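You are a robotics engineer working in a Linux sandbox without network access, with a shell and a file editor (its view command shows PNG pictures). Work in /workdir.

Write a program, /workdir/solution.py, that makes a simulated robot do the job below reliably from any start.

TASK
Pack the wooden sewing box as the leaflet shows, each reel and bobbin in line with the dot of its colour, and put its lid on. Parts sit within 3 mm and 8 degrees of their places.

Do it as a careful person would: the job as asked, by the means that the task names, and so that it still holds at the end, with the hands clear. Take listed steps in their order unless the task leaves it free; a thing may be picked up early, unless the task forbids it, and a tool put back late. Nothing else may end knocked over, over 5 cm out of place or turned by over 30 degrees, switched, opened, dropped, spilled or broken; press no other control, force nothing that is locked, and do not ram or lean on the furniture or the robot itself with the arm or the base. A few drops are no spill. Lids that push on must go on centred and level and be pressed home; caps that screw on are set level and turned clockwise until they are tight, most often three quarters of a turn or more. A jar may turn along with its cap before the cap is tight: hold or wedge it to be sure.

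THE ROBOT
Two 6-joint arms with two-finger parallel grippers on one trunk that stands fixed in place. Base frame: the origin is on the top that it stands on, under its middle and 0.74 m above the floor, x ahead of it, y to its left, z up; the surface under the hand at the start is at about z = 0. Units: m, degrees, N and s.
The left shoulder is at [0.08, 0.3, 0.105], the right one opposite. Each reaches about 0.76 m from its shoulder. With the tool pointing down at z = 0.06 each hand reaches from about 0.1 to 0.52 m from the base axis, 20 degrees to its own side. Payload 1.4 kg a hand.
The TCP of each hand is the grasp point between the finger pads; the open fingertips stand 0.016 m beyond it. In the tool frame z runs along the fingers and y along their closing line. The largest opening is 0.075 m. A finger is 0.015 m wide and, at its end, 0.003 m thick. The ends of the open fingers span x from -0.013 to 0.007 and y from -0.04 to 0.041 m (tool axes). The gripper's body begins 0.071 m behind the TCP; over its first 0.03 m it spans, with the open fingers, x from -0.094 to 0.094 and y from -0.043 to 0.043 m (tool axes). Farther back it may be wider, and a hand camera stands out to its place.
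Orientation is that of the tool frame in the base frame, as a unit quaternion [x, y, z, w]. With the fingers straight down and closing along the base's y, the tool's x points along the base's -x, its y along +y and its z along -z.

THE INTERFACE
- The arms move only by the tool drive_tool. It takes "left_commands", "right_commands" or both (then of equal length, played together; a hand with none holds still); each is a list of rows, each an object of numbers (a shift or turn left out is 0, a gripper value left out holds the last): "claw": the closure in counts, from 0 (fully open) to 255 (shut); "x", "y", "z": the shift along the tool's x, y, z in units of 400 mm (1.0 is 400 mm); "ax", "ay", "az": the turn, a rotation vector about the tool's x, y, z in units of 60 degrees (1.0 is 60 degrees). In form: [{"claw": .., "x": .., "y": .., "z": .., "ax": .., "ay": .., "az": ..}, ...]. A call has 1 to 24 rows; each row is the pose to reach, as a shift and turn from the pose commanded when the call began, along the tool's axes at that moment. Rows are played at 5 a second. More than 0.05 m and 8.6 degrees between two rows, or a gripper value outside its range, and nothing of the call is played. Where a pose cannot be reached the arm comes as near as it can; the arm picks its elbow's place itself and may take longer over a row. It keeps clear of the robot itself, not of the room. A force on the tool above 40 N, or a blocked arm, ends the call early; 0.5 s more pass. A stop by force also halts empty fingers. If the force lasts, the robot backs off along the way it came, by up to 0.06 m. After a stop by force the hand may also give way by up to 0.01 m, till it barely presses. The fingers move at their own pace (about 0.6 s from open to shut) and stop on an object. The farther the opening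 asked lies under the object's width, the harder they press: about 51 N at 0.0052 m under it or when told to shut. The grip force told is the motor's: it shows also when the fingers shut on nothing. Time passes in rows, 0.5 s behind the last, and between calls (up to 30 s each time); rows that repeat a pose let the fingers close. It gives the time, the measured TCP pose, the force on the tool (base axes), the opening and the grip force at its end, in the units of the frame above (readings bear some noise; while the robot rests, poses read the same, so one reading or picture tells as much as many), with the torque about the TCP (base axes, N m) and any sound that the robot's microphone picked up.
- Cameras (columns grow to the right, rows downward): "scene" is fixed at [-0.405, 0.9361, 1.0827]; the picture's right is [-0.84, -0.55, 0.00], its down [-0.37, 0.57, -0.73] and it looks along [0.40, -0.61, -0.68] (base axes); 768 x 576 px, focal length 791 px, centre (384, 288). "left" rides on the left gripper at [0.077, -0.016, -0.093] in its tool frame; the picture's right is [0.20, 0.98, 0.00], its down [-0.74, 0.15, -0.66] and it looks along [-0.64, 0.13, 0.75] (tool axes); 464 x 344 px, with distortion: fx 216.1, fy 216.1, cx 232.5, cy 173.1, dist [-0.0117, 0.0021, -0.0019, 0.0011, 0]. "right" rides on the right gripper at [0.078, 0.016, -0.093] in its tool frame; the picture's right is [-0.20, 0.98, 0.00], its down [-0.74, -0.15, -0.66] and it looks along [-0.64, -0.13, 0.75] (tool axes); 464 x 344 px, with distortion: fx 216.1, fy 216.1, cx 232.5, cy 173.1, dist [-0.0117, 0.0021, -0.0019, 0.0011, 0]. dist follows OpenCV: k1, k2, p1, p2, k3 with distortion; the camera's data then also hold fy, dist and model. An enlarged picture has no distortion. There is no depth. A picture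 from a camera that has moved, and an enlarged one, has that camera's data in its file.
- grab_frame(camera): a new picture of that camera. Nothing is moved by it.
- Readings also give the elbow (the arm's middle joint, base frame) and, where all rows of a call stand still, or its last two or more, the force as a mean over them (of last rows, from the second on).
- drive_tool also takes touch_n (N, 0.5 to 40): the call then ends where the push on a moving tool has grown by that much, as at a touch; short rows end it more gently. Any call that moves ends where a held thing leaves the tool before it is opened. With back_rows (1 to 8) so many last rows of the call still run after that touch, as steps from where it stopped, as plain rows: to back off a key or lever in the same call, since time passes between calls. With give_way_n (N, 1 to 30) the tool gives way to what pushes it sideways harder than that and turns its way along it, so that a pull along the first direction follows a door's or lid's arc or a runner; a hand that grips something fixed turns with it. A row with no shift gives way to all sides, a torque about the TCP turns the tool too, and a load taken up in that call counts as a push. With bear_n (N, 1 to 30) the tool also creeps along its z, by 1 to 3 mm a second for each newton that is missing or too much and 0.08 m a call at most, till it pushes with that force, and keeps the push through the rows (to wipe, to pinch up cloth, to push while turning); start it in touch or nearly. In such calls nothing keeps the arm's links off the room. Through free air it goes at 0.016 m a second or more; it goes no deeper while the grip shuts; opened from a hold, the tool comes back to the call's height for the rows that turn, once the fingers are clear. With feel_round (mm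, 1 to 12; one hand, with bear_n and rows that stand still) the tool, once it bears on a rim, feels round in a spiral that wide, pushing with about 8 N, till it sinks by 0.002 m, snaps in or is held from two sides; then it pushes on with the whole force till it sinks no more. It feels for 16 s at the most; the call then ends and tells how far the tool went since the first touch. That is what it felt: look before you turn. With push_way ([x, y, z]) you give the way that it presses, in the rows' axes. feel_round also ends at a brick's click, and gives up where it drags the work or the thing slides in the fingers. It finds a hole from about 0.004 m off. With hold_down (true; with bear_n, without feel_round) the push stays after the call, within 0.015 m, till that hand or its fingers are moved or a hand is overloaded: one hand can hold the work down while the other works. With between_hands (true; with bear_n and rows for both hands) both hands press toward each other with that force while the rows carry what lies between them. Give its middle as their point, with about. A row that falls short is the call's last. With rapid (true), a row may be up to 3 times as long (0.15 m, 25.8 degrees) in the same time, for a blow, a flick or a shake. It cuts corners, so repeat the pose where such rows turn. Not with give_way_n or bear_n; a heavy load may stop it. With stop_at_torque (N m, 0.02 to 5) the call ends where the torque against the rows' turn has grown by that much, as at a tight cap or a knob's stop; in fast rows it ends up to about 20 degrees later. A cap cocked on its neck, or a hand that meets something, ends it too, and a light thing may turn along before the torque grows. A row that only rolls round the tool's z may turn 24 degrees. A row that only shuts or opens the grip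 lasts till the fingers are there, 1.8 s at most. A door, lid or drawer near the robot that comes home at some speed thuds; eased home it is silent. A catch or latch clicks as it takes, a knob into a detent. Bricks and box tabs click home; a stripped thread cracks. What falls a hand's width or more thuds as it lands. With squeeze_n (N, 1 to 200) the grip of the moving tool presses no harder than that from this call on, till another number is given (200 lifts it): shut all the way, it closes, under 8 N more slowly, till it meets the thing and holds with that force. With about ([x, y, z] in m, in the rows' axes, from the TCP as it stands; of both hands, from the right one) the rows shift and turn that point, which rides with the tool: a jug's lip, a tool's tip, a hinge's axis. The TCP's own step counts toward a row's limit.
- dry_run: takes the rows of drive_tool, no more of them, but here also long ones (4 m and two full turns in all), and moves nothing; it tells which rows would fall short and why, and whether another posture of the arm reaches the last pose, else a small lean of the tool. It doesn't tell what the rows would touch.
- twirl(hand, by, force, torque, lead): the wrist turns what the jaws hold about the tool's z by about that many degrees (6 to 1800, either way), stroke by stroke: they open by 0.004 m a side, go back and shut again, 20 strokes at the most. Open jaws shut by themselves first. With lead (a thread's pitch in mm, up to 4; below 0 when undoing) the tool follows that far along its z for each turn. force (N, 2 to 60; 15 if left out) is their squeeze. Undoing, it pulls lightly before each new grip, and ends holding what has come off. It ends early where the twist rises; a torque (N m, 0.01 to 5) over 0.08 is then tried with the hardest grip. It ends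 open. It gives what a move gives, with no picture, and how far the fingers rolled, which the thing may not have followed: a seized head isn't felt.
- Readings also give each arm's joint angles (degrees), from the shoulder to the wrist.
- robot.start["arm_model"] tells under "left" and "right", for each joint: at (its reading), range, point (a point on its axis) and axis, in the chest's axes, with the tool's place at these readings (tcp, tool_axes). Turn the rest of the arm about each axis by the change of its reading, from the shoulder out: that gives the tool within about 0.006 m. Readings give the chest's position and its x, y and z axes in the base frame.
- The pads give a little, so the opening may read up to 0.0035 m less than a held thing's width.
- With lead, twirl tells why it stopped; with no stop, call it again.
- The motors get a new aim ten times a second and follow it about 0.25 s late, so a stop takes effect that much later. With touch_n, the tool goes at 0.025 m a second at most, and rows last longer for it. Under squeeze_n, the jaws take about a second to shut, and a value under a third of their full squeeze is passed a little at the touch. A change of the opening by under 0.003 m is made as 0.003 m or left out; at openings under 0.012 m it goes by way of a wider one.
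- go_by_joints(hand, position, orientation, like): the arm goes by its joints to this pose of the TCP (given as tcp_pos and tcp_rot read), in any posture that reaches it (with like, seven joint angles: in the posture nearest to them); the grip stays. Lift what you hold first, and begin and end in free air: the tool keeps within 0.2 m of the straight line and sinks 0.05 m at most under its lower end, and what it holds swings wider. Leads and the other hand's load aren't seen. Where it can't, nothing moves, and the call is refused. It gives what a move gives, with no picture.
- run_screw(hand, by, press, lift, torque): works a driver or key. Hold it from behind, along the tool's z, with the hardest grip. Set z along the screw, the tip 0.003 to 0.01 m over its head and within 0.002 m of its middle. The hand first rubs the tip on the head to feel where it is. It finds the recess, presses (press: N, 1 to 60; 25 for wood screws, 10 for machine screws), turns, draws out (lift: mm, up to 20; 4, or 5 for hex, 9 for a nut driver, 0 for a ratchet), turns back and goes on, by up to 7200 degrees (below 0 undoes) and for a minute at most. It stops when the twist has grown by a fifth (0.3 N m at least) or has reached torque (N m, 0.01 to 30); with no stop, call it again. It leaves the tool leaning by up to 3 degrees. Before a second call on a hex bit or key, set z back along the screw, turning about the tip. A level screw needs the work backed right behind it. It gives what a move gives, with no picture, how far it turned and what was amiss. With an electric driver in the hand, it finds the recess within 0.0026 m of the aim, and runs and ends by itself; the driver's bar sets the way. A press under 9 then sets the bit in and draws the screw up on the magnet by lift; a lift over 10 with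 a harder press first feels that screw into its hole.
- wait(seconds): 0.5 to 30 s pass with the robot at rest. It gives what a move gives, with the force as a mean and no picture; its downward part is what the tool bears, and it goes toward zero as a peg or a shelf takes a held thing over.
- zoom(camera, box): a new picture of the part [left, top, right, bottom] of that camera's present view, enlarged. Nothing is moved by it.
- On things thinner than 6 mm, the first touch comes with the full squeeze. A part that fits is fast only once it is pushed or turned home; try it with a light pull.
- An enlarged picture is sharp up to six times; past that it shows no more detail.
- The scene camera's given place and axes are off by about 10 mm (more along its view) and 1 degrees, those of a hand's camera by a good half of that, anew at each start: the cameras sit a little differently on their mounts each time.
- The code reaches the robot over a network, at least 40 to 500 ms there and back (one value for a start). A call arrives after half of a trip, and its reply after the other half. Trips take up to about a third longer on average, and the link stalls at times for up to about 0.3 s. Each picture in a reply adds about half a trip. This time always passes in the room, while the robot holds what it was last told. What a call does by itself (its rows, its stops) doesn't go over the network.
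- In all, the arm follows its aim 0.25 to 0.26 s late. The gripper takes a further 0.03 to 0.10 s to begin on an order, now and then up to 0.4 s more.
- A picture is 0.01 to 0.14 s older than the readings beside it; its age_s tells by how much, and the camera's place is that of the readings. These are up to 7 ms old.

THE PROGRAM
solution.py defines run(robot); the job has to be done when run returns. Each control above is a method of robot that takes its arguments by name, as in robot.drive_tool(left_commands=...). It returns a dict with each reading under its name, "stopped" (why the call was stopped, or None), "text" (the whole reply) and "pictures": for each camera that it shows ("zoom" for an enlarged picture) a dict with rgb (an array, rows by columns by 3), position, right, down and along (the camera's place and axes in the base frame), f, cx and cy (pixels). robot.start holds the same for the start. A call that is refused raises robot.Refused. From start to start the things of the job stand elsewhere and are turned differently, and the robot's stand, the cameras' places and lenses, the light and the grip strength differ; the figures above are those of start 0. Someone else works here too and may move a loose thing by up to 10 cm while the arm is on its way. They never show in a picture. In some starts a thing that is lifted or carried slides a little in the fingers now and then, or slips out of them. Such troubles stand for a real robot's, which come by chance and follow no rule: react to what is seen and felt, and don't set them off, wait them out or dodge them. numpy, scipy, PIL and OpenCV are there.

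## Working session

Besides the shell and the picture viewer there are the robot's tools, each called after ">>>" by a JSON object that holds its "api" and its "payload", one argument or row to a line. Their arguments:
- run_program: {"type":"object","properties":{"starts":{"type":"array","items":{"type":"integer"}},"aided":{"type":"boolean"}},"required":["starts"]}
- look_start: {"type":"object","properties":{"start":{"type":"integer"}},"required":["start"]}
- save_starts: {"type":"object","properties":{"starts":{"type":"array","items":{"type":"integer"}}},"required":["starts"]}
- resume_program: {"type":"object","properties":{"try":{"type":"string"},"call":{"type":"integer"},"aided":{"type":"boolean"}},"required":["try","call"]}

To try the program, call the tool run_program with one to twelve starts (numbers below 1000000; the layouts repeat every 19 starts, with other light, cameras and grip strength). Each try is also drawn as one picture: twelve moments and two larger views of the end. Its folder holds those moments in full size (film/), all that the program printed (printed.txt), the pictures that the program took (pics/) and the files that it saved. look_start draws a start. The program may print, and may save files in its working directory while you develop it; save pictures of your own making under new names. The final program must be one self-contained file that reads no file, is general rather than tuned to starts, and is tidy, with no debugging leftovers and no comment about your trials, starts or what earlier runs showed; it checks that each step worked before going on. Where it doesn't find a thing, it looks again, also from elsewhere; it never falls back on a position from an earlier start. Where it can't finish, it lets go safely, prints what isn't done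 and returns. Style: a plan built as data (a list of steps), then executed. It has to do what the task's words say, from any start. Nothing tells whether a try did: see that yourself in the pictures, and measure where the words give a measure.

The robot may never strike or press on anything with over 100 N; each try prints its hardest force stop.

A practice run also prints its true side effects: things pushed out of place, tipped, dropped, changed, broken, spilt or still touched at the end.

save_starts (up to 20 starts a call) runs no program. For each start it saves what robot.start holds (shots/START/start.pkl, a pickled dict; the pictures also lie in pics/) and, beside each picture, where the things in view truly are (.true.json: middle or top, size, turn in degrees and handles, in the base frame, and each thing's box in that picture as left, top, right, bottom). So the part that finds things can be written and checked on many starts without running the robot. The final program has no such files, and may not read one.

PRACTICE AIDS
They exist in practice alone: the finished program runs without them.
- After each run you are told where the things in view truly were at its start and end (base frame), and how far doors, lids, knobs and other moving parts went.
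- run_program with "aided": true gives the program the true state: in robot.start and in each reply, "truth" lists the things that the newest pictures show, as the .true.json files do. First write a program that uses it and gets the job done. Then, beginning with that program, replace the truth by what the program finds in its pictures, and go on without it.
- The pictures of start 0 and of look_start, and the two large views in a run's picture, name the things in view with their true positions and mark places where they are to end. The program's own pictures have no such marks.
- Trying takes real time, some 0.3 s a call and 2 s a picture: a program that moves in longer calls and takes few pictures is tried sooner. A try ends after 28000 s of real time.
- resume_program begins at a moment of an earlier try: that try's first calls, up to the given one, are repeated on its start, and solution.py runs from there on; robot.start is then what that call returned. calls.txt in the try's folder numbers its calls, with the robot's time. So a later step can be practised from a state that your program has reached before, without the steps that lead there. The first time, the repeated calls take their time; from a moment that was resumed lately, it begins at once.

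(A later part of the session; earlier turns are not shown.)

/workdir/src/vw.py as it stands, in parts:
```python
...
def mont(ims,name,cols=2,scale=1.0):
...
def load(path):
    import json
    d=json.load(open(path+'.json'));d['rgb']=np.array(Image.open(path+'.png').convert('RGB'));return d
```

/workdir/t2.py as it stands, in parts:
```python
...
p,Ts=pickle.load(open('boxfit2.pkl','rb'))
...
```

```bash
cd /workdir && cat src/kin.py src/vis.py src/dev.py
```

```text
import numpy as np
from scipy.spatial.transform import Rotation as Ro
SIDE={'left':1.0,'right':-1.0}
LO=np.radians([-148,-88,2,-88,-88,-118]); HI=np.radians([148,118,175,88,88,118])
def rz(a):
    c,s=np.cos(a),np.sin(a); return np.array([[c,-s,0],[s,c,0],[0,0,1.]])
def ry(a):
    c,s=np.cos(a),np.sin(a); return np.array([[c,0,s],[0,1.,0],[-s,0,c]])
def rx(a):
    c,s=np.cos(a),np.sin(a); return np.array([[1.,0,0],[0,c,-s],[0,s,c]])
def pose(R=None,p=(0,0,0)):
    T=np.eye(4)
    if R is not None: T[:3,:3]=R
    T[:3,3]=p; return T
def inv(T):
    return pose(T[:3,:3].T,-T[:3,:3].T@T[:3,3])
TOOL=np.array([[0,0,1.],[0,1,0],[-1,0,0]])
def links(h,q):
    F=[pose(rz(q[0]),(0.06,0.3*SIDE[h],0.105))]
    for R,p in ((ry(q[1]),(0.02,0,0)),(ry(q[2]-np.pi/2),(0,0,0.264)),(ry(q[3]),(0.245,0,0.06)),(rz(q[4]),(0.074,0,0)),(rx(q[5]),(0,0,0)),(TOOL,(0.1663,0,-0.044))):
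        F.append(F[-1]@pose(R,p))
    return F
def fk(h,q): return links(h,q)[-1]
def ik(h,T):
    R=T[:3,:3]@TOOL.T
    W=T[:3,3]-R@(0.1663,0,-0.044)-(0.06,0.3*SIDE[h],0.105)
    q0=np.arctan2(W[1],W[0]); R=rz(-q0)@R
    q4=np.arcsin(np.clip(R[1,0],-1,1)); th=np.arctan2(-R[2,0],R[0,0]); q5=np.arctan2(-R[1,2],R[1,1])
    x=np.hypot(W[0],W[1])-0.02-0.074*np.cos(th); z=W[2]+0.074*np.sin(th)
    a,b=0.264,np.hypot(0.245,0.06); d=np.hypot(x,z)
    c=(d*d-a*a-b*b)/(2*a*b)
    if abs(c)>=1: return None
    e=np.arccos(c)
    q1=np.arctan2(x,z)-np.arctan2(b*np.sin(e),a+b*c); q2=e+np.arctan2(0.06,0.245)
    return np.array([q0,q1,q2,th-q1-q2+np.pi/2,q4,q5])
def ok(q,m=0): return q is not None and (q>LO+np.radians(m)).all() and (q<HI-np.radians(m)).all()
DOWN=np.diag([-1.,1,-1])
def tool(p,yaw=0,tilt=0):
    return pose(rz(np.radians(yaw))@ry(-np.radians(tilt))@DOWN,p)
import cv2
from scipy.spatial import ConvexHull
from kin import *

PAINT = dict(wall=(165, 110, 70), beech=(228, 195, 145), felt=(52, 70, 70), table=(195, 195, 195), board=(140, 95, 65),
             lid=(190, 125, 75), white=(235, 235, 235), black=(50, 50, 55), red=(200, 45, 50), blue=(55, 100, 205),
             yellow=(225, 185, 35), pink=(245, 140, 195), green=(50, 130, 70), purple=(115, 55, 190), brass=(200, 145, 30),
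             chalk=(140, 185, 245), steel=(190, 175, 170), grip=(55, 55, 58), bore=(70, 50, 35))


def unit(v):
    return v / (np.linalg.norm(v, axis=-1, keepdims=True) + 1e-12)


def apply(T, P):
    return np.asarray(P) @ T[:3, :3].T + T[:3, 3]


def twist(d, pivot):
    """The motion that shifts by d[:3] and turns by the rotation vector d[3:] about pivot."""
    R = Ro.from_rotvec(d[3:]).as_matrix()
    return pose(R, d[:3] + pivot - R @ pivot)


def untwist(T, pivot):
    return np.r_[apply(T, pivot) - pivot, Ro.from_matrix(T[:3, :3]).as_rotvec()]


class Shape:
    """A rigid thing made of blocks (x0, x1, y0, y1, z0, z1, paint), upright rounds (x, y, z0, z1, r0, r1, bore, paint)
    and wedges (four corners, the four corners that they are joined to, paint), all in mm."""

    def __init__(self, blocks=(), rounds=(), wedges=(), pitch=2.0):
        self.blocks = np.array([b[:6] for b in blocks], float).reshape(-1, 3, 2) / 1000
        self.rounds = np.array([r[:7] for r in rounds], float).reshape(-1, 7) / 1000
        self.paint = np.array([PAINT[s[-1]] for s in (*blocks, *rounds, *wedges)], float)
        points, ways, pitch = [], [], pitch / 1000
        for b in self.blocks:
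            for k in range(3):
                n = int(np.clip((b[k, 1] - b[k, 0]) / pitch + 0.37, 1, 60))
                for i in b[k - 1]:
                    for j in b[k - 2]:
                        P = np.zeros((n, 3))
                        P[:, k], P[:, k - 1], P[:, k - 2] = b[k, 0] + (np.arange(n) + 0.5) / n * (b[k, 1] - b[k, 0]), i, j
                        points.append(P), ways.append(np.tile(np.eye(3)[k], (n, 1)))
        self.wedges, flanks = [], []
        for a, b, _ in wedges:
            a, b = np.array(a) / 1000, np.array(b) / 1000
            self.wedges.append(ConvexHull(np.vstack([a, b])).equations)
            for p, q in (*zip(a, b), *zip(a, np.roll(a, 1, 0))):
                n = int(np.linalg.norm(q - p) / pitch + 1.37)
                points.append(p + (q - p) * (np.arange(n)[:, None] + 0.5) / n), ways.append(np.tile(unit(q - p), (n, 1)))
        for x, y, z0, z1, r0, r1, bore in self.rounds:
            for z, r in ((z0, r0), (z1, r1), (z0, bore), (z1, bore)):
                if r > 0 and (z == z1 or z1 - z0 > 3e-4):
                    n = int(max(10, 2 * np.pi * r / pitch + 0.37))
                    a = np.arange(n) * 2 * np.pi / n
                    points.append(np.c_[x + r * np.cos(a), y + r * np.sin(a), np.full(n, z)])
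                    ways.append(np.c_[-np.sin(a), np.cos(a), 0 * a])
            n = int((z1 - z0) / pitch * 1.5 + 0.37)
            flanks += [(x, y, z0 + t * (z1 - z0), r0 + t * (r1 - r0), (r1 - r0) / (z1 - z0)) for t in (np.arange(n) + 0.5) / max(n, 1)]
        self.points, self.ways, self.flanks = np.vstack(points), np.vstack(ways), np.array(flanks).reshape(-1, 5)
        self.lo, self.hi = self.points.min(0), self.points.max(0)
        self.centre, self.radius = (self.lo + self.hi) / 2, np.linalg.norm(self.hi - self.lo) / 2

    def edges(self, eye):
        """Points on the creases and on the outline as seen from eye, and the edges' directions there."""
        x, y, z, r, k = self.flanks.T
        far = np.hypot(eye[0] - x, eye[1] - y)
        half = np.arccos(np.clip((r + k * (eye[2] - z)) / (far + 1e-9), -1, 1))
        points, ways = [self.points], [self.ways]
        for a in np.arctan2(eye[1] - y, eye[0] - x) + np.array([half, -half]):
            points.append(np.c_[x + r * np.cos(a), y + r * np.sin(a), z])
            ways.append(unit(np.c_[k * np.cos(a), k * np.sin(a), np.ones(len(a))]))
        return np.vstack(points), np.vstack(ways)

    def hit(self, eye, rays):
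        """Distance, face number, normal and paint where each ray first meets the shape."""
        n, nb = len(rays), len(self.blocks)
        rays = np.where(np.abs(rays) < 1e-9, 1e-9, rays)
        each = np.arange(n)
        depth, face, normal = np.full(n, np.inf), np.zeros(n, int), np.zeros((n, 3))
        for i, b in enumerate(self.blocks):
            t0, t1 = (b[:, 0] - eye) / rays, (b[:, 1] - eye) / rays
            near, far = np.minimum(t0, t1), np.maximum(t0, t1)
            t = np.maximum(np.maximum(near[:, 0], near[:, 1]), near[:, 2])
            j = each[(t < np.minimum(np.minimum(far[:, 0], far[:, 1]), far[:, 2])) & (t > 0) & (t < depth)]
            axis = near[j].argmax(1)
            depth[j], face[j], normal[j] = t[j], 4 * i + axis, -np.sign(rays[j]) * np.eye(3)[axis]
        for i, (x, y, z0, z1, r0, r1, bore) in enumerate(self.rounds, nb):
            o = eye - (x, y, (z0 + z1) / 2)
            j = each[o @ o - (rays @ o) ** 2 < max(r0, r1) ** 2 + (z1 - z0) ** 2 / 4]
            if not len(j):
                continue
            D, k = rays[j], (r1 - r0) / (z1 - z0)
            tests = []
            for r, slope, root, kind in ((((r0 + r1) / 2 + k * o[2]), k, -1, 0), (bore, 0, 1, 1))[:1 + (bore > 0)]:
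                a = D[:, 0] ** 2 + D[:, 1] ** 2 - (slope * D[:, 2]) ** 2
                b = D[:, :2] @ o[:2] - r * slope * D[:, 2]
                disc = b * b - a * (o[:2] @ o[:2] - r * r)
                t = (-b + root * np.sqrt(np.abs(disc))) / (a + 1e-18)
                P = o + t[:, None] * D
                rho = np.hypot(P[:, 0], P[:, 1])
                tests.append((t, (disc > 0) & (np.abs(P[:, 2]) < (z1 - z0) / 2), kind, unit(np.c_[-root * P[:, :2], -slope * rho])))
            up = 1 if o[2] > 0 else -1
            t = (up * (z1 - z0) / 2 - o[2]) / D[:, 2]
            rho = np.hypot(o[0] + t * D[:, 0], o[1] + t * D[:, 1])
            tests.append((t, (rho >= bore) & (rho < (r1 if up > 0 else r0)), 2, np.tile((0.0, 0.0, up), (len(j), 1))))
            for t, good, kind, N in tests:
                good &= (t > 0) & (t < depth[j])
                depth[j[good]], face[j[good]], normal[j[good]] = t[good], 4 * i + kind, N[good]
        for i, E in enumerate(self.wedges, nb + len(self.rounds)):
            slope = rays @ E[:, :3].T
            t = -(E[:, :3] @ eye + E[:, 3]) / np.where(np.abs(slope) < 1e-9, 1e-9, slope)
            near = np.where(slope < 0, t, 0).max(1)
            j = each[(near < np.where(slope < 0, np.inf, t).min(1)) & (near > 0) & (near < depth)]
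            depth[j], face[j], normal[j] = near[j], 4 * i, (0, 0, 0)
        return depth, face, normal, self.paint[face // 4]


class Body:
    def __init__(self, shape, T):
        self.shape, self.T = shape, T

    @property
    def centre(self):
        return apply(self.T, self.shape.centre)


TABLE = Body(Shape([(-100, 800, -900, 1200, -30, 0, 'table')]), np.eye(4))


class View:
    """A pinhole picture; T is the camera's pose (x right, y down, z along)."""

    def __init__(self, pic):
        self.rgb, self.f, self.c = pic['rgb'], pic['f'], np.array([pic['cx'], pic['cy']]) - 0.5
        self.T = pose(Ro.from_matrix(np.c_[pic['right'], pic['down'], pic['along']]).as_matrix(), pic['position'])
        if 'dist' in pic:
            K = np.array([[self.f, 0, self.c[0]], [0, pic['fy'], self.c[1]], [0, 0, 1]])
            self.rgb = cv2.undistort(self.rgb, K, np.array(pic['dist']))
        self.smooth = cv2.GaussianBlur(self.rgb.astype(np.float32), (0, 0), 0.6)
        self.size = np.array(self.rgb.shape[1::-1])
        self.hidden = np.zeros(self.rgb.shape[:2], np.uint8)

    def project(self, P):
        Q = apply(inv(self.T), P)
        return Q[..., :2] / np.maximum(Q[..., 2:], 1e-3) * self.f + self.c

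    def rays(self, uv):
        return unit(np.concatenate([(uv - self.c) / self.f, np.ones((*uv.shape[:-1], 1))], -1)) @ self.T[:3, :3].T

    def shows(self, uv, rim=3):
        inside = ((uv > rim) & (uv < self.size - 1 - rim)).all(-1)
        u = np.clip(np.round(uv), 0, self.size - 1).astype(int)
        return inside & (self.hidden[u[..., 1], u[..., 0]] == 0)

    def colours(self, uv):
        flat = np.asarray(uv, np.float32).reshape(-1, 2)
        pad = np.zeros((-len(flat) % 256, 2), np.float32)
        out = cv2.remap(self.smooth, np.vstack([flat, pad]).reshape(-1, 256, 2), None, cv2.INTER_LINEAR, borderMode=cv2.BORDER_REPLICATE)
        return out.reshape(-1, 3)[:len(flat)].reshape(*np.shape(uv)[:-1], 3)


def cast(eye, rays, bodies):
    """What each ray meets first: distance, which body, a face number and the colour it should have."""
    n = len(rays)
    depth, who, face, colour = np.full(n, 9.0), np.full(n, -1), np.zeros(n, int), np.full((n, 3), 150.0)
    for i, body in enumerate(bodies):
        o = eye - body.centre
        j = np.flatnonzero(o @ o - (rays @ o) ** 2 < body.shape.radius ** 2)
        if len(j):
            t, f, N, paint = body.shape.hit(apply(inv(body.T), eye), rays[j] @ body.T[:3, :3])
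            near = t < depth[j]
            j = j[near]
            depth[j], who[j], face[j] = t[near], i, 1000 * (i + 1) + f[near]
            colour[j] = paint[near] * (0.5 + 0.5 * np.clip(N[near] @ body.T[2, :3], -0.3, 1))[:, None]
    return depth, who, face, colour


class Edges:
    """The edges of some bodies that a view should show, with the colours to either side."""

    def __init__(self, view, bodies, others=(), most=900, clear=1.5):
        eye, P, W = view.T[:3, 3], [], []
        for body in bodies:
            p, w = body.shape.edges(apply(inv(body.T), eye))
            P.append(apply(body.T, p)), W.append(w @ body.T[:3, :3].T)
        P, W = np.vstack(P), np.vstack(W)
        uv = view.project(P)
        way = view.project(P + 1e-4 * W) - uv
        index = np.flatnonzero(view.shows(uv) & (np.linalg.norm(way, axis=1) * np.linalg.norm(P - eye, axis=1) > 2e-5 * view.f))
        if len(index) > 3 * most:
            index = index[np.linspace(0, len(index) - 1, 3 * most).astype(int)]
        P, uv, normal = P[index], uv[index], unit(way[index]) @ [[0, 1], [-1, 0]]
        probes = uv + np.array([-clear, -0.15, 0.15, clear])[:, None, None] * normal
        depth, _, face, colour = cast(eye, view.rays(probes).reshape(-1, 3), [*bodies, *others])
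        depth, face, colour = depth.reshape(4, -1), face.reshape(4, -1), colour.reshape(4, -1, 3)
        far = np.linalg.norm(P - eye, axis=1)
        step = colour[3] - colour[0]
        good = (face[0] == face[1]) & (face[2] == face[3]) & (face[1] != face[2]) & (np.linalg.norm(step, axis=1) > 25)
        good &= np.abs(depth[1:3].min(0) - far) < 0.0015 + 3 * far / view.f
        self.index, self.P, self.normal, self.step = index[good], P[good], normal[good], step[good]
        self.sides = colour[::3, good]

    def response(self, view, P, reach):
        """How well each place along each edge's normal, half a pixel apart, shows the expected step."""
        s = np.arange(-2 * reach - 2, 2 * reach + 3) / 2
        uv = view.project(P)[:, None] + s[:, None] * self.normal[:, None]
        along = (self.normal @ [[0, 1], [-1, 0]])[:, None]
        profile = (view.colours(uv - along) + view.colours(uv) + view.colours(uv + along)) / 3
        change = profile[:, 4:] - profile[:, :-4]
        size = np.linalg.norm(change, axis=2)
        agree = (change * unit(self.step)[:, None]).sum(2)
        return np.maximum(agree, 0) * np.clip(agree / (size + 1e-6), 0, 1) * view.shows(uv[:, 2:-2], 1)

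    def offsets(self, view, P, reach):
        """The offset along each normal of the best edge nearby, and a weight for it."""
        R = self.response(view, P, reach + 1)
        s = np.arange(R.shape[1]) / 2 - reach - 1
        peak = np.zeros(R.shape, bool)
        peak[:, 1:-1] = (R[:, 1:-1] >= R[:, :-2]) & (R[:, 1:-1] > R[:, 2:])
        k = np.clip((peak * R * np.exp(-0.5 * (s / reach) ** 2)).argmax(1), 1, len(s) - 2)
        a, b, c = (R[np.arange(len(R)), k + i] for i in (-1, 0, 1))
        weight = peak[np.arange(len(R)), k] * np.clip((b - 6) / 40, 0, 1)
        return s[k] + np.clip(0.25 * (a - c) / (a - 2 * b + c - 1e-6), -0.25, 0.25), weight

    def jacobian(self, view, P, pivot):
        """Pixels along each normal for a shift and a turn about pivot."""
        Q = apply(inv(view.T), P)
        g = np.c_[self.normal, -(self.normal * Q[:, :2]).sum(1) / Q[:, 2]] * (view.f / Q[:, 2:]) @ view.T[:3, :3].T
        return np.c_[g, np.cross(P - pivot, g)]


def search(view, edges, pivot, cov, rng):
    """The motion within the prior cov that brings most edges onto edges of the picture."""
    pick = np.unique(np.linspace(0, len(edges.P) - 1, 350).astype(int))
    J = edges.jacobian(view, edges.P, pivot)[pick]
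    spread = np.sqrt(np.percentile(np.einsum('ij,jk,ik->i', J, cov, J), 90))
    reach = int(np.clip(3 * spread, 4, 70))
    R = edges.response(view, edges.P, reach)[pick]
    R = (R / (R + 0.25 * np.linalg.norm(edges.step[pick], axis=1)[:, None])).astype(np.float32)
    L = np.linalg.cholesky(cov + 1e-14 * np.eye(6))
    JL = (J @ L).astype(np.float32)
    best, width = np.zeros((1, 6)), 1.1
    for stage in range(7):
        blur = max(0.8, min(spread / 2.5, 6) * 0.65 ** stage)
        table = np.pad(cv2.GaussianBlur(R, (int(8 * blur) * 2 + 1, 1), 2 * blur) * max(1, blur ** 0.7), ((0, 0), (1, 1)))
        tried = np.vstack([best, best[rng.integers(len(best), size=2500 if stage == 0 else 700)]
                           + width * rng.standard_normal((2500 if stage == 0 else 700, 6))])
        k = np.clip(tried.astype(np.float32) @ JL.T * 2 + (2 * reach + 1.5), 0, 4 * reach + 2).astype(np.int32)
        score = table.ravel()[k + np.arange(len(J)) * table.shape[1]].mean(1) - 0.002 * (tried ** 2).sum(1)
        best, width = tried[np.argsort(-score)[:max(3, 40 >> stage)]], 0.4 * 0.62 ** stage
    return L @ best[0]


class Fit:
    """Moves bodies, all as one, onto their edges in a view, under a Gaussian prior on a twist about pivot.
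    motion is the move found, cov its covariance and score the share of the edges that the picture shows there."""

    def __init__(self, view, bodies, others, pivot, cov, rough=True):
        rng, d, prior = np.random.default_rng(0), np.zeros(6), np.linalg.inv(cov + 1e-14 * np.eye(6))
        self.motion, self.cov, self.score, self.count, self.info = np.eye(4), cov, 0.0, 0, np.zeros((6, 6))
        for stage, reaches in enumerate(((), (3, 3, 2), (2, 2, 1.5))[not rough:], not rough):
            M = twist(d, pivot)
            moved = [Body(b.shape, M @ b.T) for b in bodies]
            edges = Edges(view, moved, others)
            if len(edges.P) < 12:
                return
            rest = apply(inv(M), edges.P)
            if stage == 0:
                d = search(view, edges, pivot, cov, rng)
            for reach in reaches:
                P = apply(twist(d, pivot), rest)
                miss, weight = edges.offsets(view, P, int(np.ceil(reach)))
                J, step = edges.jacobian(view, P, pivot + d[:3]), np.zeros(6)
                for _ in range(4):
                    w = weight / (1 + ((miss - J @ step) / (0.3 * reach)) ** 2) ** 2 / 0.6 ** 2
                    self.info = J.T @ (J * w[:, None])
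                    step = np.linalg.solve(self.info + prior, J.T @ (w * miss) - prior @ d)
                d = untwist(twist(step, pivot + d[:3]) @ twist(d, pivot), pivot)
        self.motion, self.cov, self.twist = twist(d, pivot), np.linalg.inv(self.info + prior), d
        self.edges, self.miss, self.weight = edges, miss - J @ step, weight
        self.score, self.count = float(np.mean((weight > 0.1) & (np.abs(self.miss) < 1))), len(miss)


def spread(mm, degrees):
    return np.diag(np.r_[np.broadcast_to(mm, 3) / 1000, np.radians(np.broadcast_to(degrees, 3))] ** 2)
import pickle, time, os
from kin import *
np.set_printoptions(precision=4,suppress=True,linewidth=160)
def read(r,h): return pose(Ro.from_quat(r[h+'_tcp_rot']).as_matrix(),r[h+'_tcp_pos'])
def row(T0,T,claw=None):
    D=inv(T0)@T; v=Ro.from_matrix(D[:3,:3]).as_rotvec(degrees=True)/60; s=D[:3,3]/0.4
    d=dict(x=float(s[0]),y=float(s[1]),z=float(s[2]),ax=float(v[0]),ay=float(v[1]),az=float(v[2]))
    if claw is not None: d['claw']=claw
    return d
class Arm:
    def __init__(s,robot,h):
        s.r=robot;s.h=h;s.last=robot.start;s.cmd=read(robot.start,h);s.log=[]
    def sync(s,T):
        r=s.r.go_by_joints(hand=s.h,position=T[:3,3].tolist(),orientation=Ro.from_matrix(T[:3,:3]).as_quat().tolist())
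        s.cmd=T;s.last=r;return r
    def play(s,Ts,claw=None,**k):
        for i in range(0,len(Ts),24):
            c=Ts[i:i+24]
            r=s.r.drive_tool(**{s.h+'_commands':[row(s.cmd,T,claw) for T in c]},**k)
            s.cmd=c[-1];s.last=r
            if r['stopped'] or 'out of reach' in r['text']: print('STOP',r['text'])
        return r
    def jmove(s,T,extra=[],**k):
        a=ik(s.h,s.cmd);b=ik(s.h,T)
        n=1
        while True:
            Ts=[fk(s.h,a+(b-a)*i/n) for i in range(n+1)]
            if all(np.linalg.norm(A[:3,3]-B[:3,3])<0.04 and Ro.from_matrix(A[:3,:3].T@B[:3,:3]).magnitude()<0.14 for A,B in zip(Ts,Ts[1:])): break
            n+=1
        return s.play(Ts[1:]+extra,**k)
    def T(s): return read(s.last,s.h)
    def err(s):
        T=s.T();return np.r_[(T[:3,3]-s.cmd[:3,3])*1000,np.degrees(ik(s.h,T)-ik(s.h,s.cmd))].round(2)
```

```bash
cd /workdir && cat boxm.py fingm.py solution.py src/ba.py src/vw.py t2.py; python -c "
import pickle;print(pickle.load(open('fing.pkl','rb')));p=pickle.load(open('boxfit2.pkl','rb'));print(p[0])"; cat shots/5/pics/000_scene.true.json | head -c 1500
```

```text
import sys; sys.path.insert(0,'src')
from vis import *
P0=dict(wx=131,wy=88,floor=8,x0=-108,pitch=37,pegy=51,pegr=3.3,pegh=30,pegc=2,pegt=1.7,shx=56,shy=-36,shz=30,piny=-55,pinr=2.5,pinh=38,pinc=1.5,pint=1.2,doty=-41,dotr=4.5,
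 tx=-34,ty=-2,tr=28.5,ti=25.5,th=14,cx=100,cy=51,cr=24,ci=21,ch=18,mx=100,my=6,mr=9,mh=28,mr2=6,mh2=36,mh3=41,mt=2.7,sx=100,sy=-27,sr=12,si=9,sh=26,
 kx=100,ky=-63,kl=24.5,kw=9,kil=21.5,kiw=5.5,kh=24,gx=64.5,gi=3.3,go=6.7,gy=83,gh=56,H=68,X=138,Y=95)
def make(p):
    g=type('P',(),p);F=g.floor
    B=[(-g.X,g.X,-g.Y,-g.wy,0,g.H,'wall'),(-g.X,g.X,g.wy,g.Y,0,g.H,'wall'),(-g.X,-g.wx,-g.wy,g.wy,0,g.H,'wall'),(g.wx,g.X,-g.wy,g.wy,0,g.H,'wall'),
       (-g.wx,g.wx,-g.wy,g.wy,1,F,'felt'),(-g.wx,g.shx,-g.wy,g.shy,F,g.shz,'beech')]
    for s in (-1,1):
        B+=[(g.kx-g.kl,g.kx+g.kl,*sorted((g.ky+s*g.kiw,g.ky+s*g.kw)),F,g.kh,'beech'),(*sorted((g.kx+s*g.kil,g.kx+s*g.kl)),g.ky-g.kiw,g.ky+g.kiw,F,g.kh,'beech')]
        for t in (-1,1): B+=[(*sorted((g.gx+s*g.gi,g.gx+s*g.go)),*sorted((t*g.gy,t*g.wy)),F,g.gh,'wall')]
    R=[(g.tx,g.ty,F,g.th,g.tr,g.tr,g.ti,'beech'),(g.cx,g.cy,F,g.ch,g.cr,g.cr,g.ci,'beech'),(g.sx,g.sy,F,g.sh,g.sr,g.sr,g.si,'beech'),
       (g.mx,g.my,F,g.mh,g.mr,g.mr,0,'beech'),(g.mx,g.my,g.mh,g.mh2,g.mr2,g.mr2,0,'beech'),(g.mx,g.my,g.mh2,g.mh3,g.mr2,g.mt,0,'beech')]
    for i,c in enumerate(['white','black','red','blue','yellow']):
        x=g.x0+i*g.pitch
        R+=[(x,g.pegy,F,g.pegh-g.pegc,g.pegr,g.pegr,0,'beech'),(x,g.pegy,g.pegh-g.pegc,g.pegh,g.pegr,g.pegt,0,'beech'),
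            (x,g.piny,g.shz,g.pinh-g.pinc,g.pinr,g.pinr,0,'beech'),(x,g.piny,g.pinh-g.pinc,g.pinh,g.pinr,g.pint,0,'beech'),(x,g.doty,g.shz,g.shz+.2,g.dotr,g.dotr,0,c)]
    return Shape(B,R)
import sys; sys.path.insert(0,'src')
from vis import *
MOUNT={'left':pose(Ro.from_rotvec([-0.5998,-0.4881,1.3041]).as_matrix(),(0.0752,-0.0159,-0.0927)),'right':pose(Ro.from_rotvec([-0.5152,-0.6326,1.6901]).as_matrix(),(0.0774,0.0161,-0.0930))}
F0=dict(b0=-5,f0=5,t0=1.2,z1=14,b1=-7.5,f1=6.3,t1=2,z2=-2,b2=-20,f2=7,t2=4.5,z3=-20,b3=-34,f3=8,t3=11,z4=-42,b4=-50,f4=9,t4=20)
def finger(p,s,op):
    p={**p,'z0':16};L=[[(p[f'b{i}'],s*op*500,p[f'z{i}']),(p[f'f{i}'],s*op*500,p[f'z{i}']),(p[f'f{i}'],s*(op*500+p[f't{i}']),p[f'z{i}']),(p[f'b{i}']+.3*p[f't{i}'],s*(op*500+p[f't{i}']*.7),p[f'z{i}'])] for i in range(5)]
    return [(a,b,'grip') for a,b in zip(L,L[1:])]
def both(p,op): return Shape(wedges=finger(p,1,op)+finger(p,-1,op),pitch=1.0)
import sys,os; sys.path.insert(0,'/workdir/src')
from dev import *
def szoom(robot,P,w):
    p=robot.start['pictures']['scene'];d=np.array(P)-p['position'];u=p['cx']+p['f']*(d@p['right'])/(d@p['along']);v=p['cy']+p['f']*(d@p['down'])/(d@p['along'])
    return robot.zoom(camera='scene',box=[max(0,int(u-w)),max(0,int(v-w*.75)),min(768,int(u+w)),min(576,int(v+w*.75))])['pictures']['zoom']
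def run(robot):
    L=Arm(robot,'left'); R=Arm(robot,'right'); out={}
    L.sync(tool((0.14,0.13,0.1),-60,-5)); R.sync(tool((0.12,-0.5,0.1),-70,-5))
    for A in (L,R):
        for c in (0,85,170,255,0):
            r=A.play([A.cmd]*4,claw=c);print(c,r[A.h+'_opening'],r[A.h+'_gripper_force'])
            out[A.h,c]=(r[A.h+'_opening'],robot.zoom(camera=A.h,box=[0,0,464,344])['pictures']['zoom'],robot.zoom(camera=A.h,box=[140,110,340,260])['pictures']['zoom'])
    for roll in (0,90,-90):
        q=np.radians([-60,-35,130,5,0,roll]);T=fk('left',q);print(T[:3,3]);L.jmove(T)
        for c in (0,255):
            r=L.play([L.cmd]*4,claw=c)
            out['side',roll,c]=(L.T(),szoom(robot,(L.T()@[-.02,0,-.05,1])[:3],130))
    pickle.dump(out,open('grip.pkl','wb'))
from vis import *
def bundle(make,p,free,views,T_of,others_of,iters=((4,3),(3,3),(2,4)),move='cam',cov=None,sig=3.0,verbose=True):
    """refine model params p[free] and each view's pose (move='cam') or object pose (move='obj')"""
    p=dict(p);p0=dict(p)
    for reach,n in iters:
      for it in range(n):
        S=make(p);Sd=[]
        for k in free:
            for eps in (0.01,-0.01):
                s=make({**p,k:p[k]+eps})
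                if len(s.points)==len(S.points) and len(s.flanks)==len(S.flanks): break
            Sd.append((s,eps))
        H=np.eye(len(free))/sig**2;g=-np.array([p[k]-p0[k] for k in free])/sig**2;keep=[];sc=[]
        for i,v in enumerate(views):
            T=T_of[i];b=Body(S,T);e=Edges(v,[b],others_of(i),most=1500)
            if len(e.P)<15: continue
            miss,w=e.offsets(v,e.P,reach);w=w/(1+(miss/(0.35*reach))**2)**2/0.6**2
            piv=b.centre;J=e.jacobian(v,e.P,piv);eye=apply(inv(T),v.T[:3,3])
            K=np.array([((apply(T,s.edges(eye)[0][e.index])-e.P)*J[:,:3]).sum(1)/eps for s,eps in Sd]).T.reshape(len(J),-1)
            A=np.linalg.inv(J.T@(J*w[:,None])+np.linalg.inv(cov if cov is not None else spread(5,2)));B=J.T@(K*w[:,None]);a=J.T@(w*miss)
            H+=K.T@(K*w[:,None])-B.T@A@B;g+=K.T@(w*miss)-B.T@A@a;keep.append((i,A,B,a,piv));sc.append(np.mean((np.abs(miss)<.5)&(w>.1)))
        d=np.linalg.solve(H,g)*1.3
        for k,x in zip(free,d): p[k]+=x
        for i,A,B,a,piv in keep:
            M=twist(A@(a-B@d),piv)
            if move=='cam': views[i].T=inv(M)@views[i].T
            else: T_of[i]=M@T_of[i]
      if verbose: print(reach,'score',np.round(np.mean(sc),3),np.round(min(sc),2),'step',np.abs(d).max().round(3))
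    sd=np.sqrt(np.diag(np.linalg.inv(H)))
    if verbose: print(', '.join(f'{k}={p[k]:.2f}'+(f'(±{s:.2f})' if s>0.1 else '') for k,s in zip(free,sd)))
    return p
import numpy as np, cv2
from PIL import Image
def mont(ims,name,cols=2,scale=1.0):
    ims=[np.asarray(i) for i in ims]
    if scale!=1: ims=[cv2.resize(i,None,fx=scale,fy=scale,interpolation=cv2.INTER_AREA if scale<1 else cv2.INTER_CUBIC) for i in ims]
    h=max(i.shape[0] for i in ims);w=max(i.shape[1] for i in ims)
    W=np.zeros((h*((len(ims)+cols-1)//cols),w*cols,3),np.uint8)
    for k,i in enumerate(ims):
        if i.ndim==2: i=np.dstack([i]*3)
        W[(k//cols)*h:(k//cols)*h+i.shape[0],(k%cols)*w:(k%cols)*w+i.shape[1]]=i[...,:3]
    Image.fromarray(W).save('/workdir/v/'+name+'.png')
def overlay(view,bodies,others=(),k=2,col=(0,255,0),im=None):
    from vis import Edges
    if im is None: im=cv2.resize(view.rgb,None,fx=k,fy=k,interpolation=cv2.INTER_CUBIC)
    e=Edges(view,bodies,others,most=3000)
    for u in view.project(e.P): cv2.circle(im,tuple(np.round(((u+.5)*k-.5)*16).astype(int).tolist()),12,col,-1,cv2.LINE_AA,4)
    return im
def load(path):
    import json
    d=json.load(open(path+'.json'));d['rgb']=np.array(Image.open(path+'.png').convert('RGB'));return d
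from boxm import *
import pickle
from scipy.optimize import least_squares
np.set_printoptions(precision=2,suppress=True,linewidth=170)
p,Ts=pickle.load(open('boxfit2.pkl','rb'))
o=pickle.load(open('runs/004_start5/cal1.pkl','rb'))
Q=np.array([ik('left',x['T']) for x in o]);C=np.array([ik('left',x['cmd']) for x in o])
M=[inv(x['T'])@View(x['pic']).T for x in o];print(np.std([m[:3,3] for m in M],0)*1000);M0=pose(Ro.from_matrix([m[:3,:3] for m in M]).mean().as_matrix(),np.mean([m[:3,3] for m in M],0));print(M0[:3,3]*1e3,Ro.from_matrix(M0[:3,:3]).as_rotvec()*1e3);Q=np.array([ik('left',View(x['pic']).T@inv(M0)) for x in o])
def grav(q):
    F=links('left',q);ms=[(1,(0,0,.13),1.2),(2,(.12,0,.05),.9),(3,(.05,0,0),.4),(4,(.03,0,0),.35),(5,(.08,0,0),.7)]
    ax=[2,1,1,1,2,0];t=np.zeros(6)
    for j in range(6):
        for k,c,m in ms:
            if k>=j: t[j]+=np.cross(apply(F[k],c)-F[j][:3,3],[0,0,-9.8*m])@F[j][:3,ax[j]]
    return t
G=np.array([grav(q) for q in Q]);print(G.mean(0),G.std(0))
def fitm(feat,names):
    nf=[f.shape[1] for f in feat]
    def res(x):
        r=[];dq=np.zeros((30,6));k=12
        for j,f in enumerate(feat):
            dq[:,j]=np.radians(f@x[k:k+nf[j]]);k+=nf[j]
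        B=twist(np.r_[x[6:9]/1e3,np.radians(x[9:12])],np.array([.32,.138,0]));Mo=M0@twist(np.r_[x[:3]/1e3,np.radians(x[3:6])],np.zeros(3))
        for q,d,T in zip(Q,dq,Ts):
            A=fk('left',q+d)@Mo;e=untwist(B@T@inv(A),apply(A,(0,0,.15)));r.append(np.r_[e[:3]*1e3,np.degrees(e[3:])*3])
        return np.r_[np.ravel(r),x[:6]/[15,15,15,2,2,2],x[6:12]/[1,1,.1,.02,.02,1],x[12:]/10]
    s=least_squares(res,np.zeros(12+sum(nf)),loss='soft_l1');r=s.fun[:180].reshape(30,6)
    print(names,'rms mm',r[:,:3].std(0),'deg',r[:,3:].std(0)/3);print('  mount',s.x[:6],'box',s.x[6:12]);k=12
    for j in range(6): print('  j',j,s.x[k:k+nf[j]]);k+=nf[j]
    return r
one=np.ones((30,1));dirn=np.sign(np.diff(np.vstack([C[:1],C]),axis=0))
fitm([one]*6,'offset')
fitm([np.c_[one,G[:,j]] for j in range(6)],'grav')
fitm([np.c_[one,G[:,j],dirn[:,j]] for j in range(6)],'grav+back')
r=fitm([np.c_[one,G[:,j],dirn[:,j],np.tanh(G[:,j]/.03),Q[:,j]-Q[:,j].mean()] for j in range(6)],'all');
print(r)
({'b0': np.float64(-5.150209946935813), 'f0': np.float64(4.648109588141709), 't0': np.float64(1.1292919439373115), 'z1': np.float64(13.401527105634097), 'b1': np.float64(-8.491844248293125), 'f1': np.float64(7.05609211535275), 't1': np.float64(2.134981185317178), 'z2': np.float64(-6.691918755936888), 'b2': np.float64(-24.193012574561227), 'f2': 7, 't2': np.float64(5.336768001836636), 'z3': -20, 'b3': np.float64(-31.585784292765567), 'f3': np.float64(7.764168646971531), 't3': np.float64(8.819051613897612), 'z4': -42, 'b4': np.float64(-45.14132557846895), 'f4': np.float64(9.02286548864274), 't4': np.float64(17.32515195127673)}, {'left': array([[ 0.20602261, -0.74046997, -0.63973346,  0.08015821],
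       [ 0.97849187,  0.16284359,  0.12663188, -0.01643669],
       [ 0.01040939, -0.65206302,  0.75809331, -0.09129224],
       [ 0.        ,  0.        ,  0.        ,  1.        ]]), 'right': array([[-0.20582303, -0.73755466, -0.64315628,  0.07702231],
       [ 0.97858084, -0.1578467 , -0.13215125,  0.01179929],
       [-0.00405133, -0.65658018,  0.75424535, -0.093834  ],
       [ 0.        ,  0.        ,  0.        ,  1.        ]])})
{'wx': np.float64(130.26883636262326), 'wy': np.float64(87.13368915758399), 'floor': np.float64(8.70931159584248), 'x0': np.float64(-108.07550830011267), 'pitch': np.float64(37.03052141872256), 'pegy': np.float64(50.03054956760098), 'pegr': np.float64(3.3108750598355736), 'pegh': np.float64(34.640715942688885), 'pegc': np.float64(1.682968068993168), 'pegt': np.float64(1.8848347197693298), 'shx': np.float64(55.92950150261749), 'shy': np.float64(-36.22400278275917), 'shz': np.float64(32.133485438127956), 'piny': np.float64(-56.09101802523566), 'pinr': np.float64(2.5617573453481626), 'pinh': np.float64(41.27186290799521), 'pinc': np.float64(0.9447291435393564), 'pint': np.float64(1.3063160055316454), 'doty': np.float64(-40.98451417560215), 'dotr': np.float64(4.3661768194855926), 'tx': np.float64(-34.01604404413459), 'ty': np.float64(-1.9706324418800332), 'tr': np.float64(27.671110208431763), 'ti': np.float64(24.601916766988957), 'th': np.float64(14.273738620265595), 'cx': np.float64(100.12980669760464), 'cy': np.float64(52.09444614153337), 'cr': np.float64(23.724075671085526), 'ci': np.float64(20.509905349091657), 'ch': np.float64(16.229223270950524), 'mx': np.float64(100.08949513390586), 'my': np.float64(6.005407993434975), 'mr': np.float64(8.494685490423993), 'mh': np.float64(26.65826631694249), 'mr2': np.float64(5.7339281084313924), 'mh2':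 np.float64(35.51347037250269), 'mh3': np.float64(38.57281874100142), 'mt': np.float64(2.7746500479325893), 'sx': np.float64(100.04164167687337), 'sy': np.float64(-26.080170340695673), 'sr': np.float64(11.62822557970028), 'si': np.float64(8.43053834879107), 'sh': np.float64(24.20465827597162), 'kx': np.float64(99.99309467121408), 'ky': np.float64(-62.077301946207186), 'kl': np.float64(23.847770776130794), 'kw': np.float64(7.889348283988868), 'kil': np.float64(20.67943340065774), 'kiw': np.float64(4.755947327737658), 'kh': np.float64(22.045175956977346), 'gx': np.float64(64.05437161323026), 'gi': np.float64(3.2817671107591146), 'go': np.float64(6.719975129245849), 'gy': np.float64(82.25917653426579), 'gh': np.float64(54.675366487769644), 'H': 68, 'X': 138, 'Y': 95}
{"time_s": 0.0, "things": [{"name": "wooden sewing box", "centre": [0.32, 0.138, 0.034], "size": [0.276, 0.19, 0.068], "yaw": -90.0, "tilt": 0, "foot_top_z": [0.0, 0.068], "box": [264, 212, 463, 358]}, {"name": "cotton reel", "centre": [0.436, -0.179, 0.028], "size": [0.03, 0.03, 0.044], "yaw": -93.0, "tilt": 0, "foot_top_z": [0.006, 0.05], "box": [563, 215, 589, 244]}, {"name": "plastic bobbin", "centre": [0.211, -0.222, 0.006], "size": [0.021, 0.02, 0.012], "yaw": -73.0, "tilt": 0, "foot_top_z": [0.0, 0.012], "box": [596, 369, 613, 384]}, {"name": "cotton reel", "centre": [0.375, -0.258, 0.028], "size": [0.03, 0.03, 0.044], "yaw": -90.0, "tilt": 0, "foot_top_z": [0.006, 0.05], "box": [614, 255, 643, 283]}, {"name": "plastic bobbin", "centre": [0.339, -0.123, 0.012], "size": [0.021, 0.02, 0.012], "yaw": -90.0, "tilt": 0, "foot_top_z": [0.006, 0.018], "box": [530, 282, 545, 297]}, {"name": "cotton reel", "centre": [0.44, -0.007, 0.015], "size": [0.03, 0.03, 0.044], "yaw": -3.0, "tilt": 90, "foot_top_z": [-0.004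, 0.033], "box": [449, 213, 479, 235]}, {"name": "plastic bobbin", "centre": [0.096, -0.171, 0.006], "size": [0.021, 0.02, 0.012], "yaw": -87.0, "tilt": 0, "foot_top_z": [0.0, 0.012], "box": [564, 446, 581, 461]}, {"name": "cotton reel", "centre": [0.373, -0.206, 0.028], "size": [0.03, 0.03, 0.044], "yaw": -90.0, "tilt": 0, "foot_top_z": [0.006, 0.05], "box": [581, 254, 608, 283]}, {"name": "plastic bobbin", "centre": [0.3, -0.098, 0.012], "size": [0.021, 0.02, 0.012], 
```

View /workdir/start0/pics/000_scene.png

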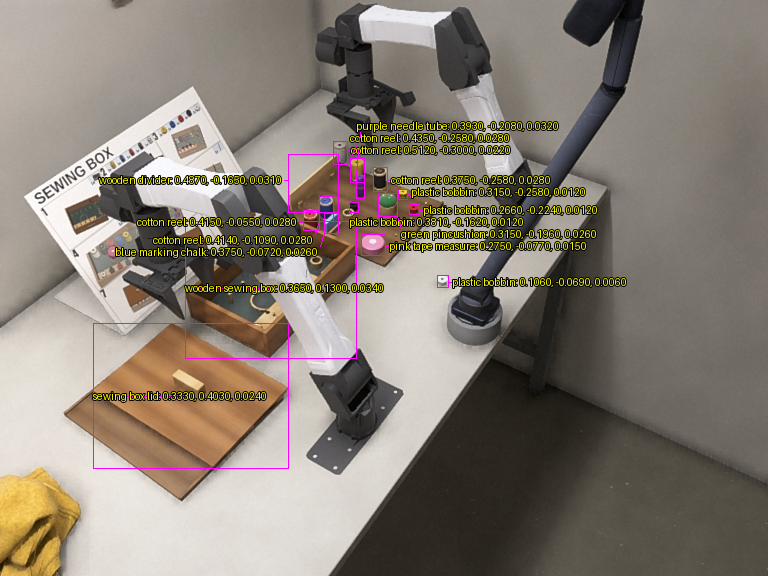

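```bash
cd /workdir && cat > t.py <<'E'
import sys; sys.path.insert(0,'src')
from vw import *
import json
ims=[]
for s in range(19):
    im=np.array(Image.open(f'shots/{s}/pics/000_scene.png').convert('RGB'))
    cv2.putText(im,str(s),(10,40),0,1.4,(255,0,0),3)
    ims.append(im)
mont(ims[:9],'a',3,0.8);mont(ims[9:],'b',4,0.62)
for s in range(19):
    t=json.load(open(f'shots/{s}/pics/000_scene.true.json'))['things']
    c=json.load(open(f'shots/{s}/pics/000_scene.json'))
    print(s,np.round(c['position'],2),round(c['f']),[(x['name'][-7:],x['centre'][:2],x['yaw']) for x in t if 'box' in x['name'] or 'divi' in x['name']])
E
python t.py
```

```text
0 [-0.4   0.94  1.08] 791 [('ing box', [0.365, 0.13], -90.0), ('divider', [0.487, -0.165], 0.0), ('box lid', [0.333, 0.403], 179.0)]
1 [0.02 0.22 1.16] 726 [('ing box', [0.314, 0.195], -166.0)]
2 [-0.01  0.21  1.12] 662 [('ing box', [0.369, 0.227], 92.0)]
3 [0.05 0.23 1.12] 731 [('ing box', [0.392, 0.233], -89.0)]
4 [-0.1   0.41  1.12] 726 [('ing box', [0.303, 0.236], 157.0)]
5 [-0.04  0.1   1.04] 718 [('ing box', [0.32, 0.138], -90.0)]
6 [-0.11  0.02  1.08] 748 [('ing box', [0.372, 0.144], -92.0)]
7 [-0.41  0.76  0.69] 791 [('ing box', [0.294, 0.098], 157.0), ('divider', [0.487, -0.215], 0.0)]
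8 [0.06 0.17 1.16] 658 [('ing box', [0.339, 0.235], -93.0)]
9 [-0.    0.12  1.11] 654 [('ing box', [0.341, 0.245], -10.0)]
10 [-0.11 -0.3   0.98] 602 [('ing box', [0.311, 0.233], -174.0)]
11 [-0.1   0.29  1.12] 712 [('ing box', [0.349, 0.232], -82.0)]
12 [-0.08  0.11  1.12] 769 [('ing box', [0.332, 0.1], -176.0)]
13 [-0.34 -0.38  0.83] 784 [('ing box', [0.31, 0.132], -90.0), ('divider', [0.437, -0.165], 0.0)]
14 [-0.24 -0.28  0.86] 791 [('ing box', [0.319, 0.226], 13.0)]
15 [0.05 0.2  1.15] 679 [('ing box', [0.365, 0.245], -90.0)]
16 [-0.01  0.13  1.17] 791 [('ing box', [0.383, 0.14], -88.0)]
17 [-0.07  0.05  1.09] 752 [('ing box', [0.315, 0.142], -91.0)]
18 [-0.09  0.02  0.61] 395 [('ing box', [0.393, 0.13], -87.0)]
```

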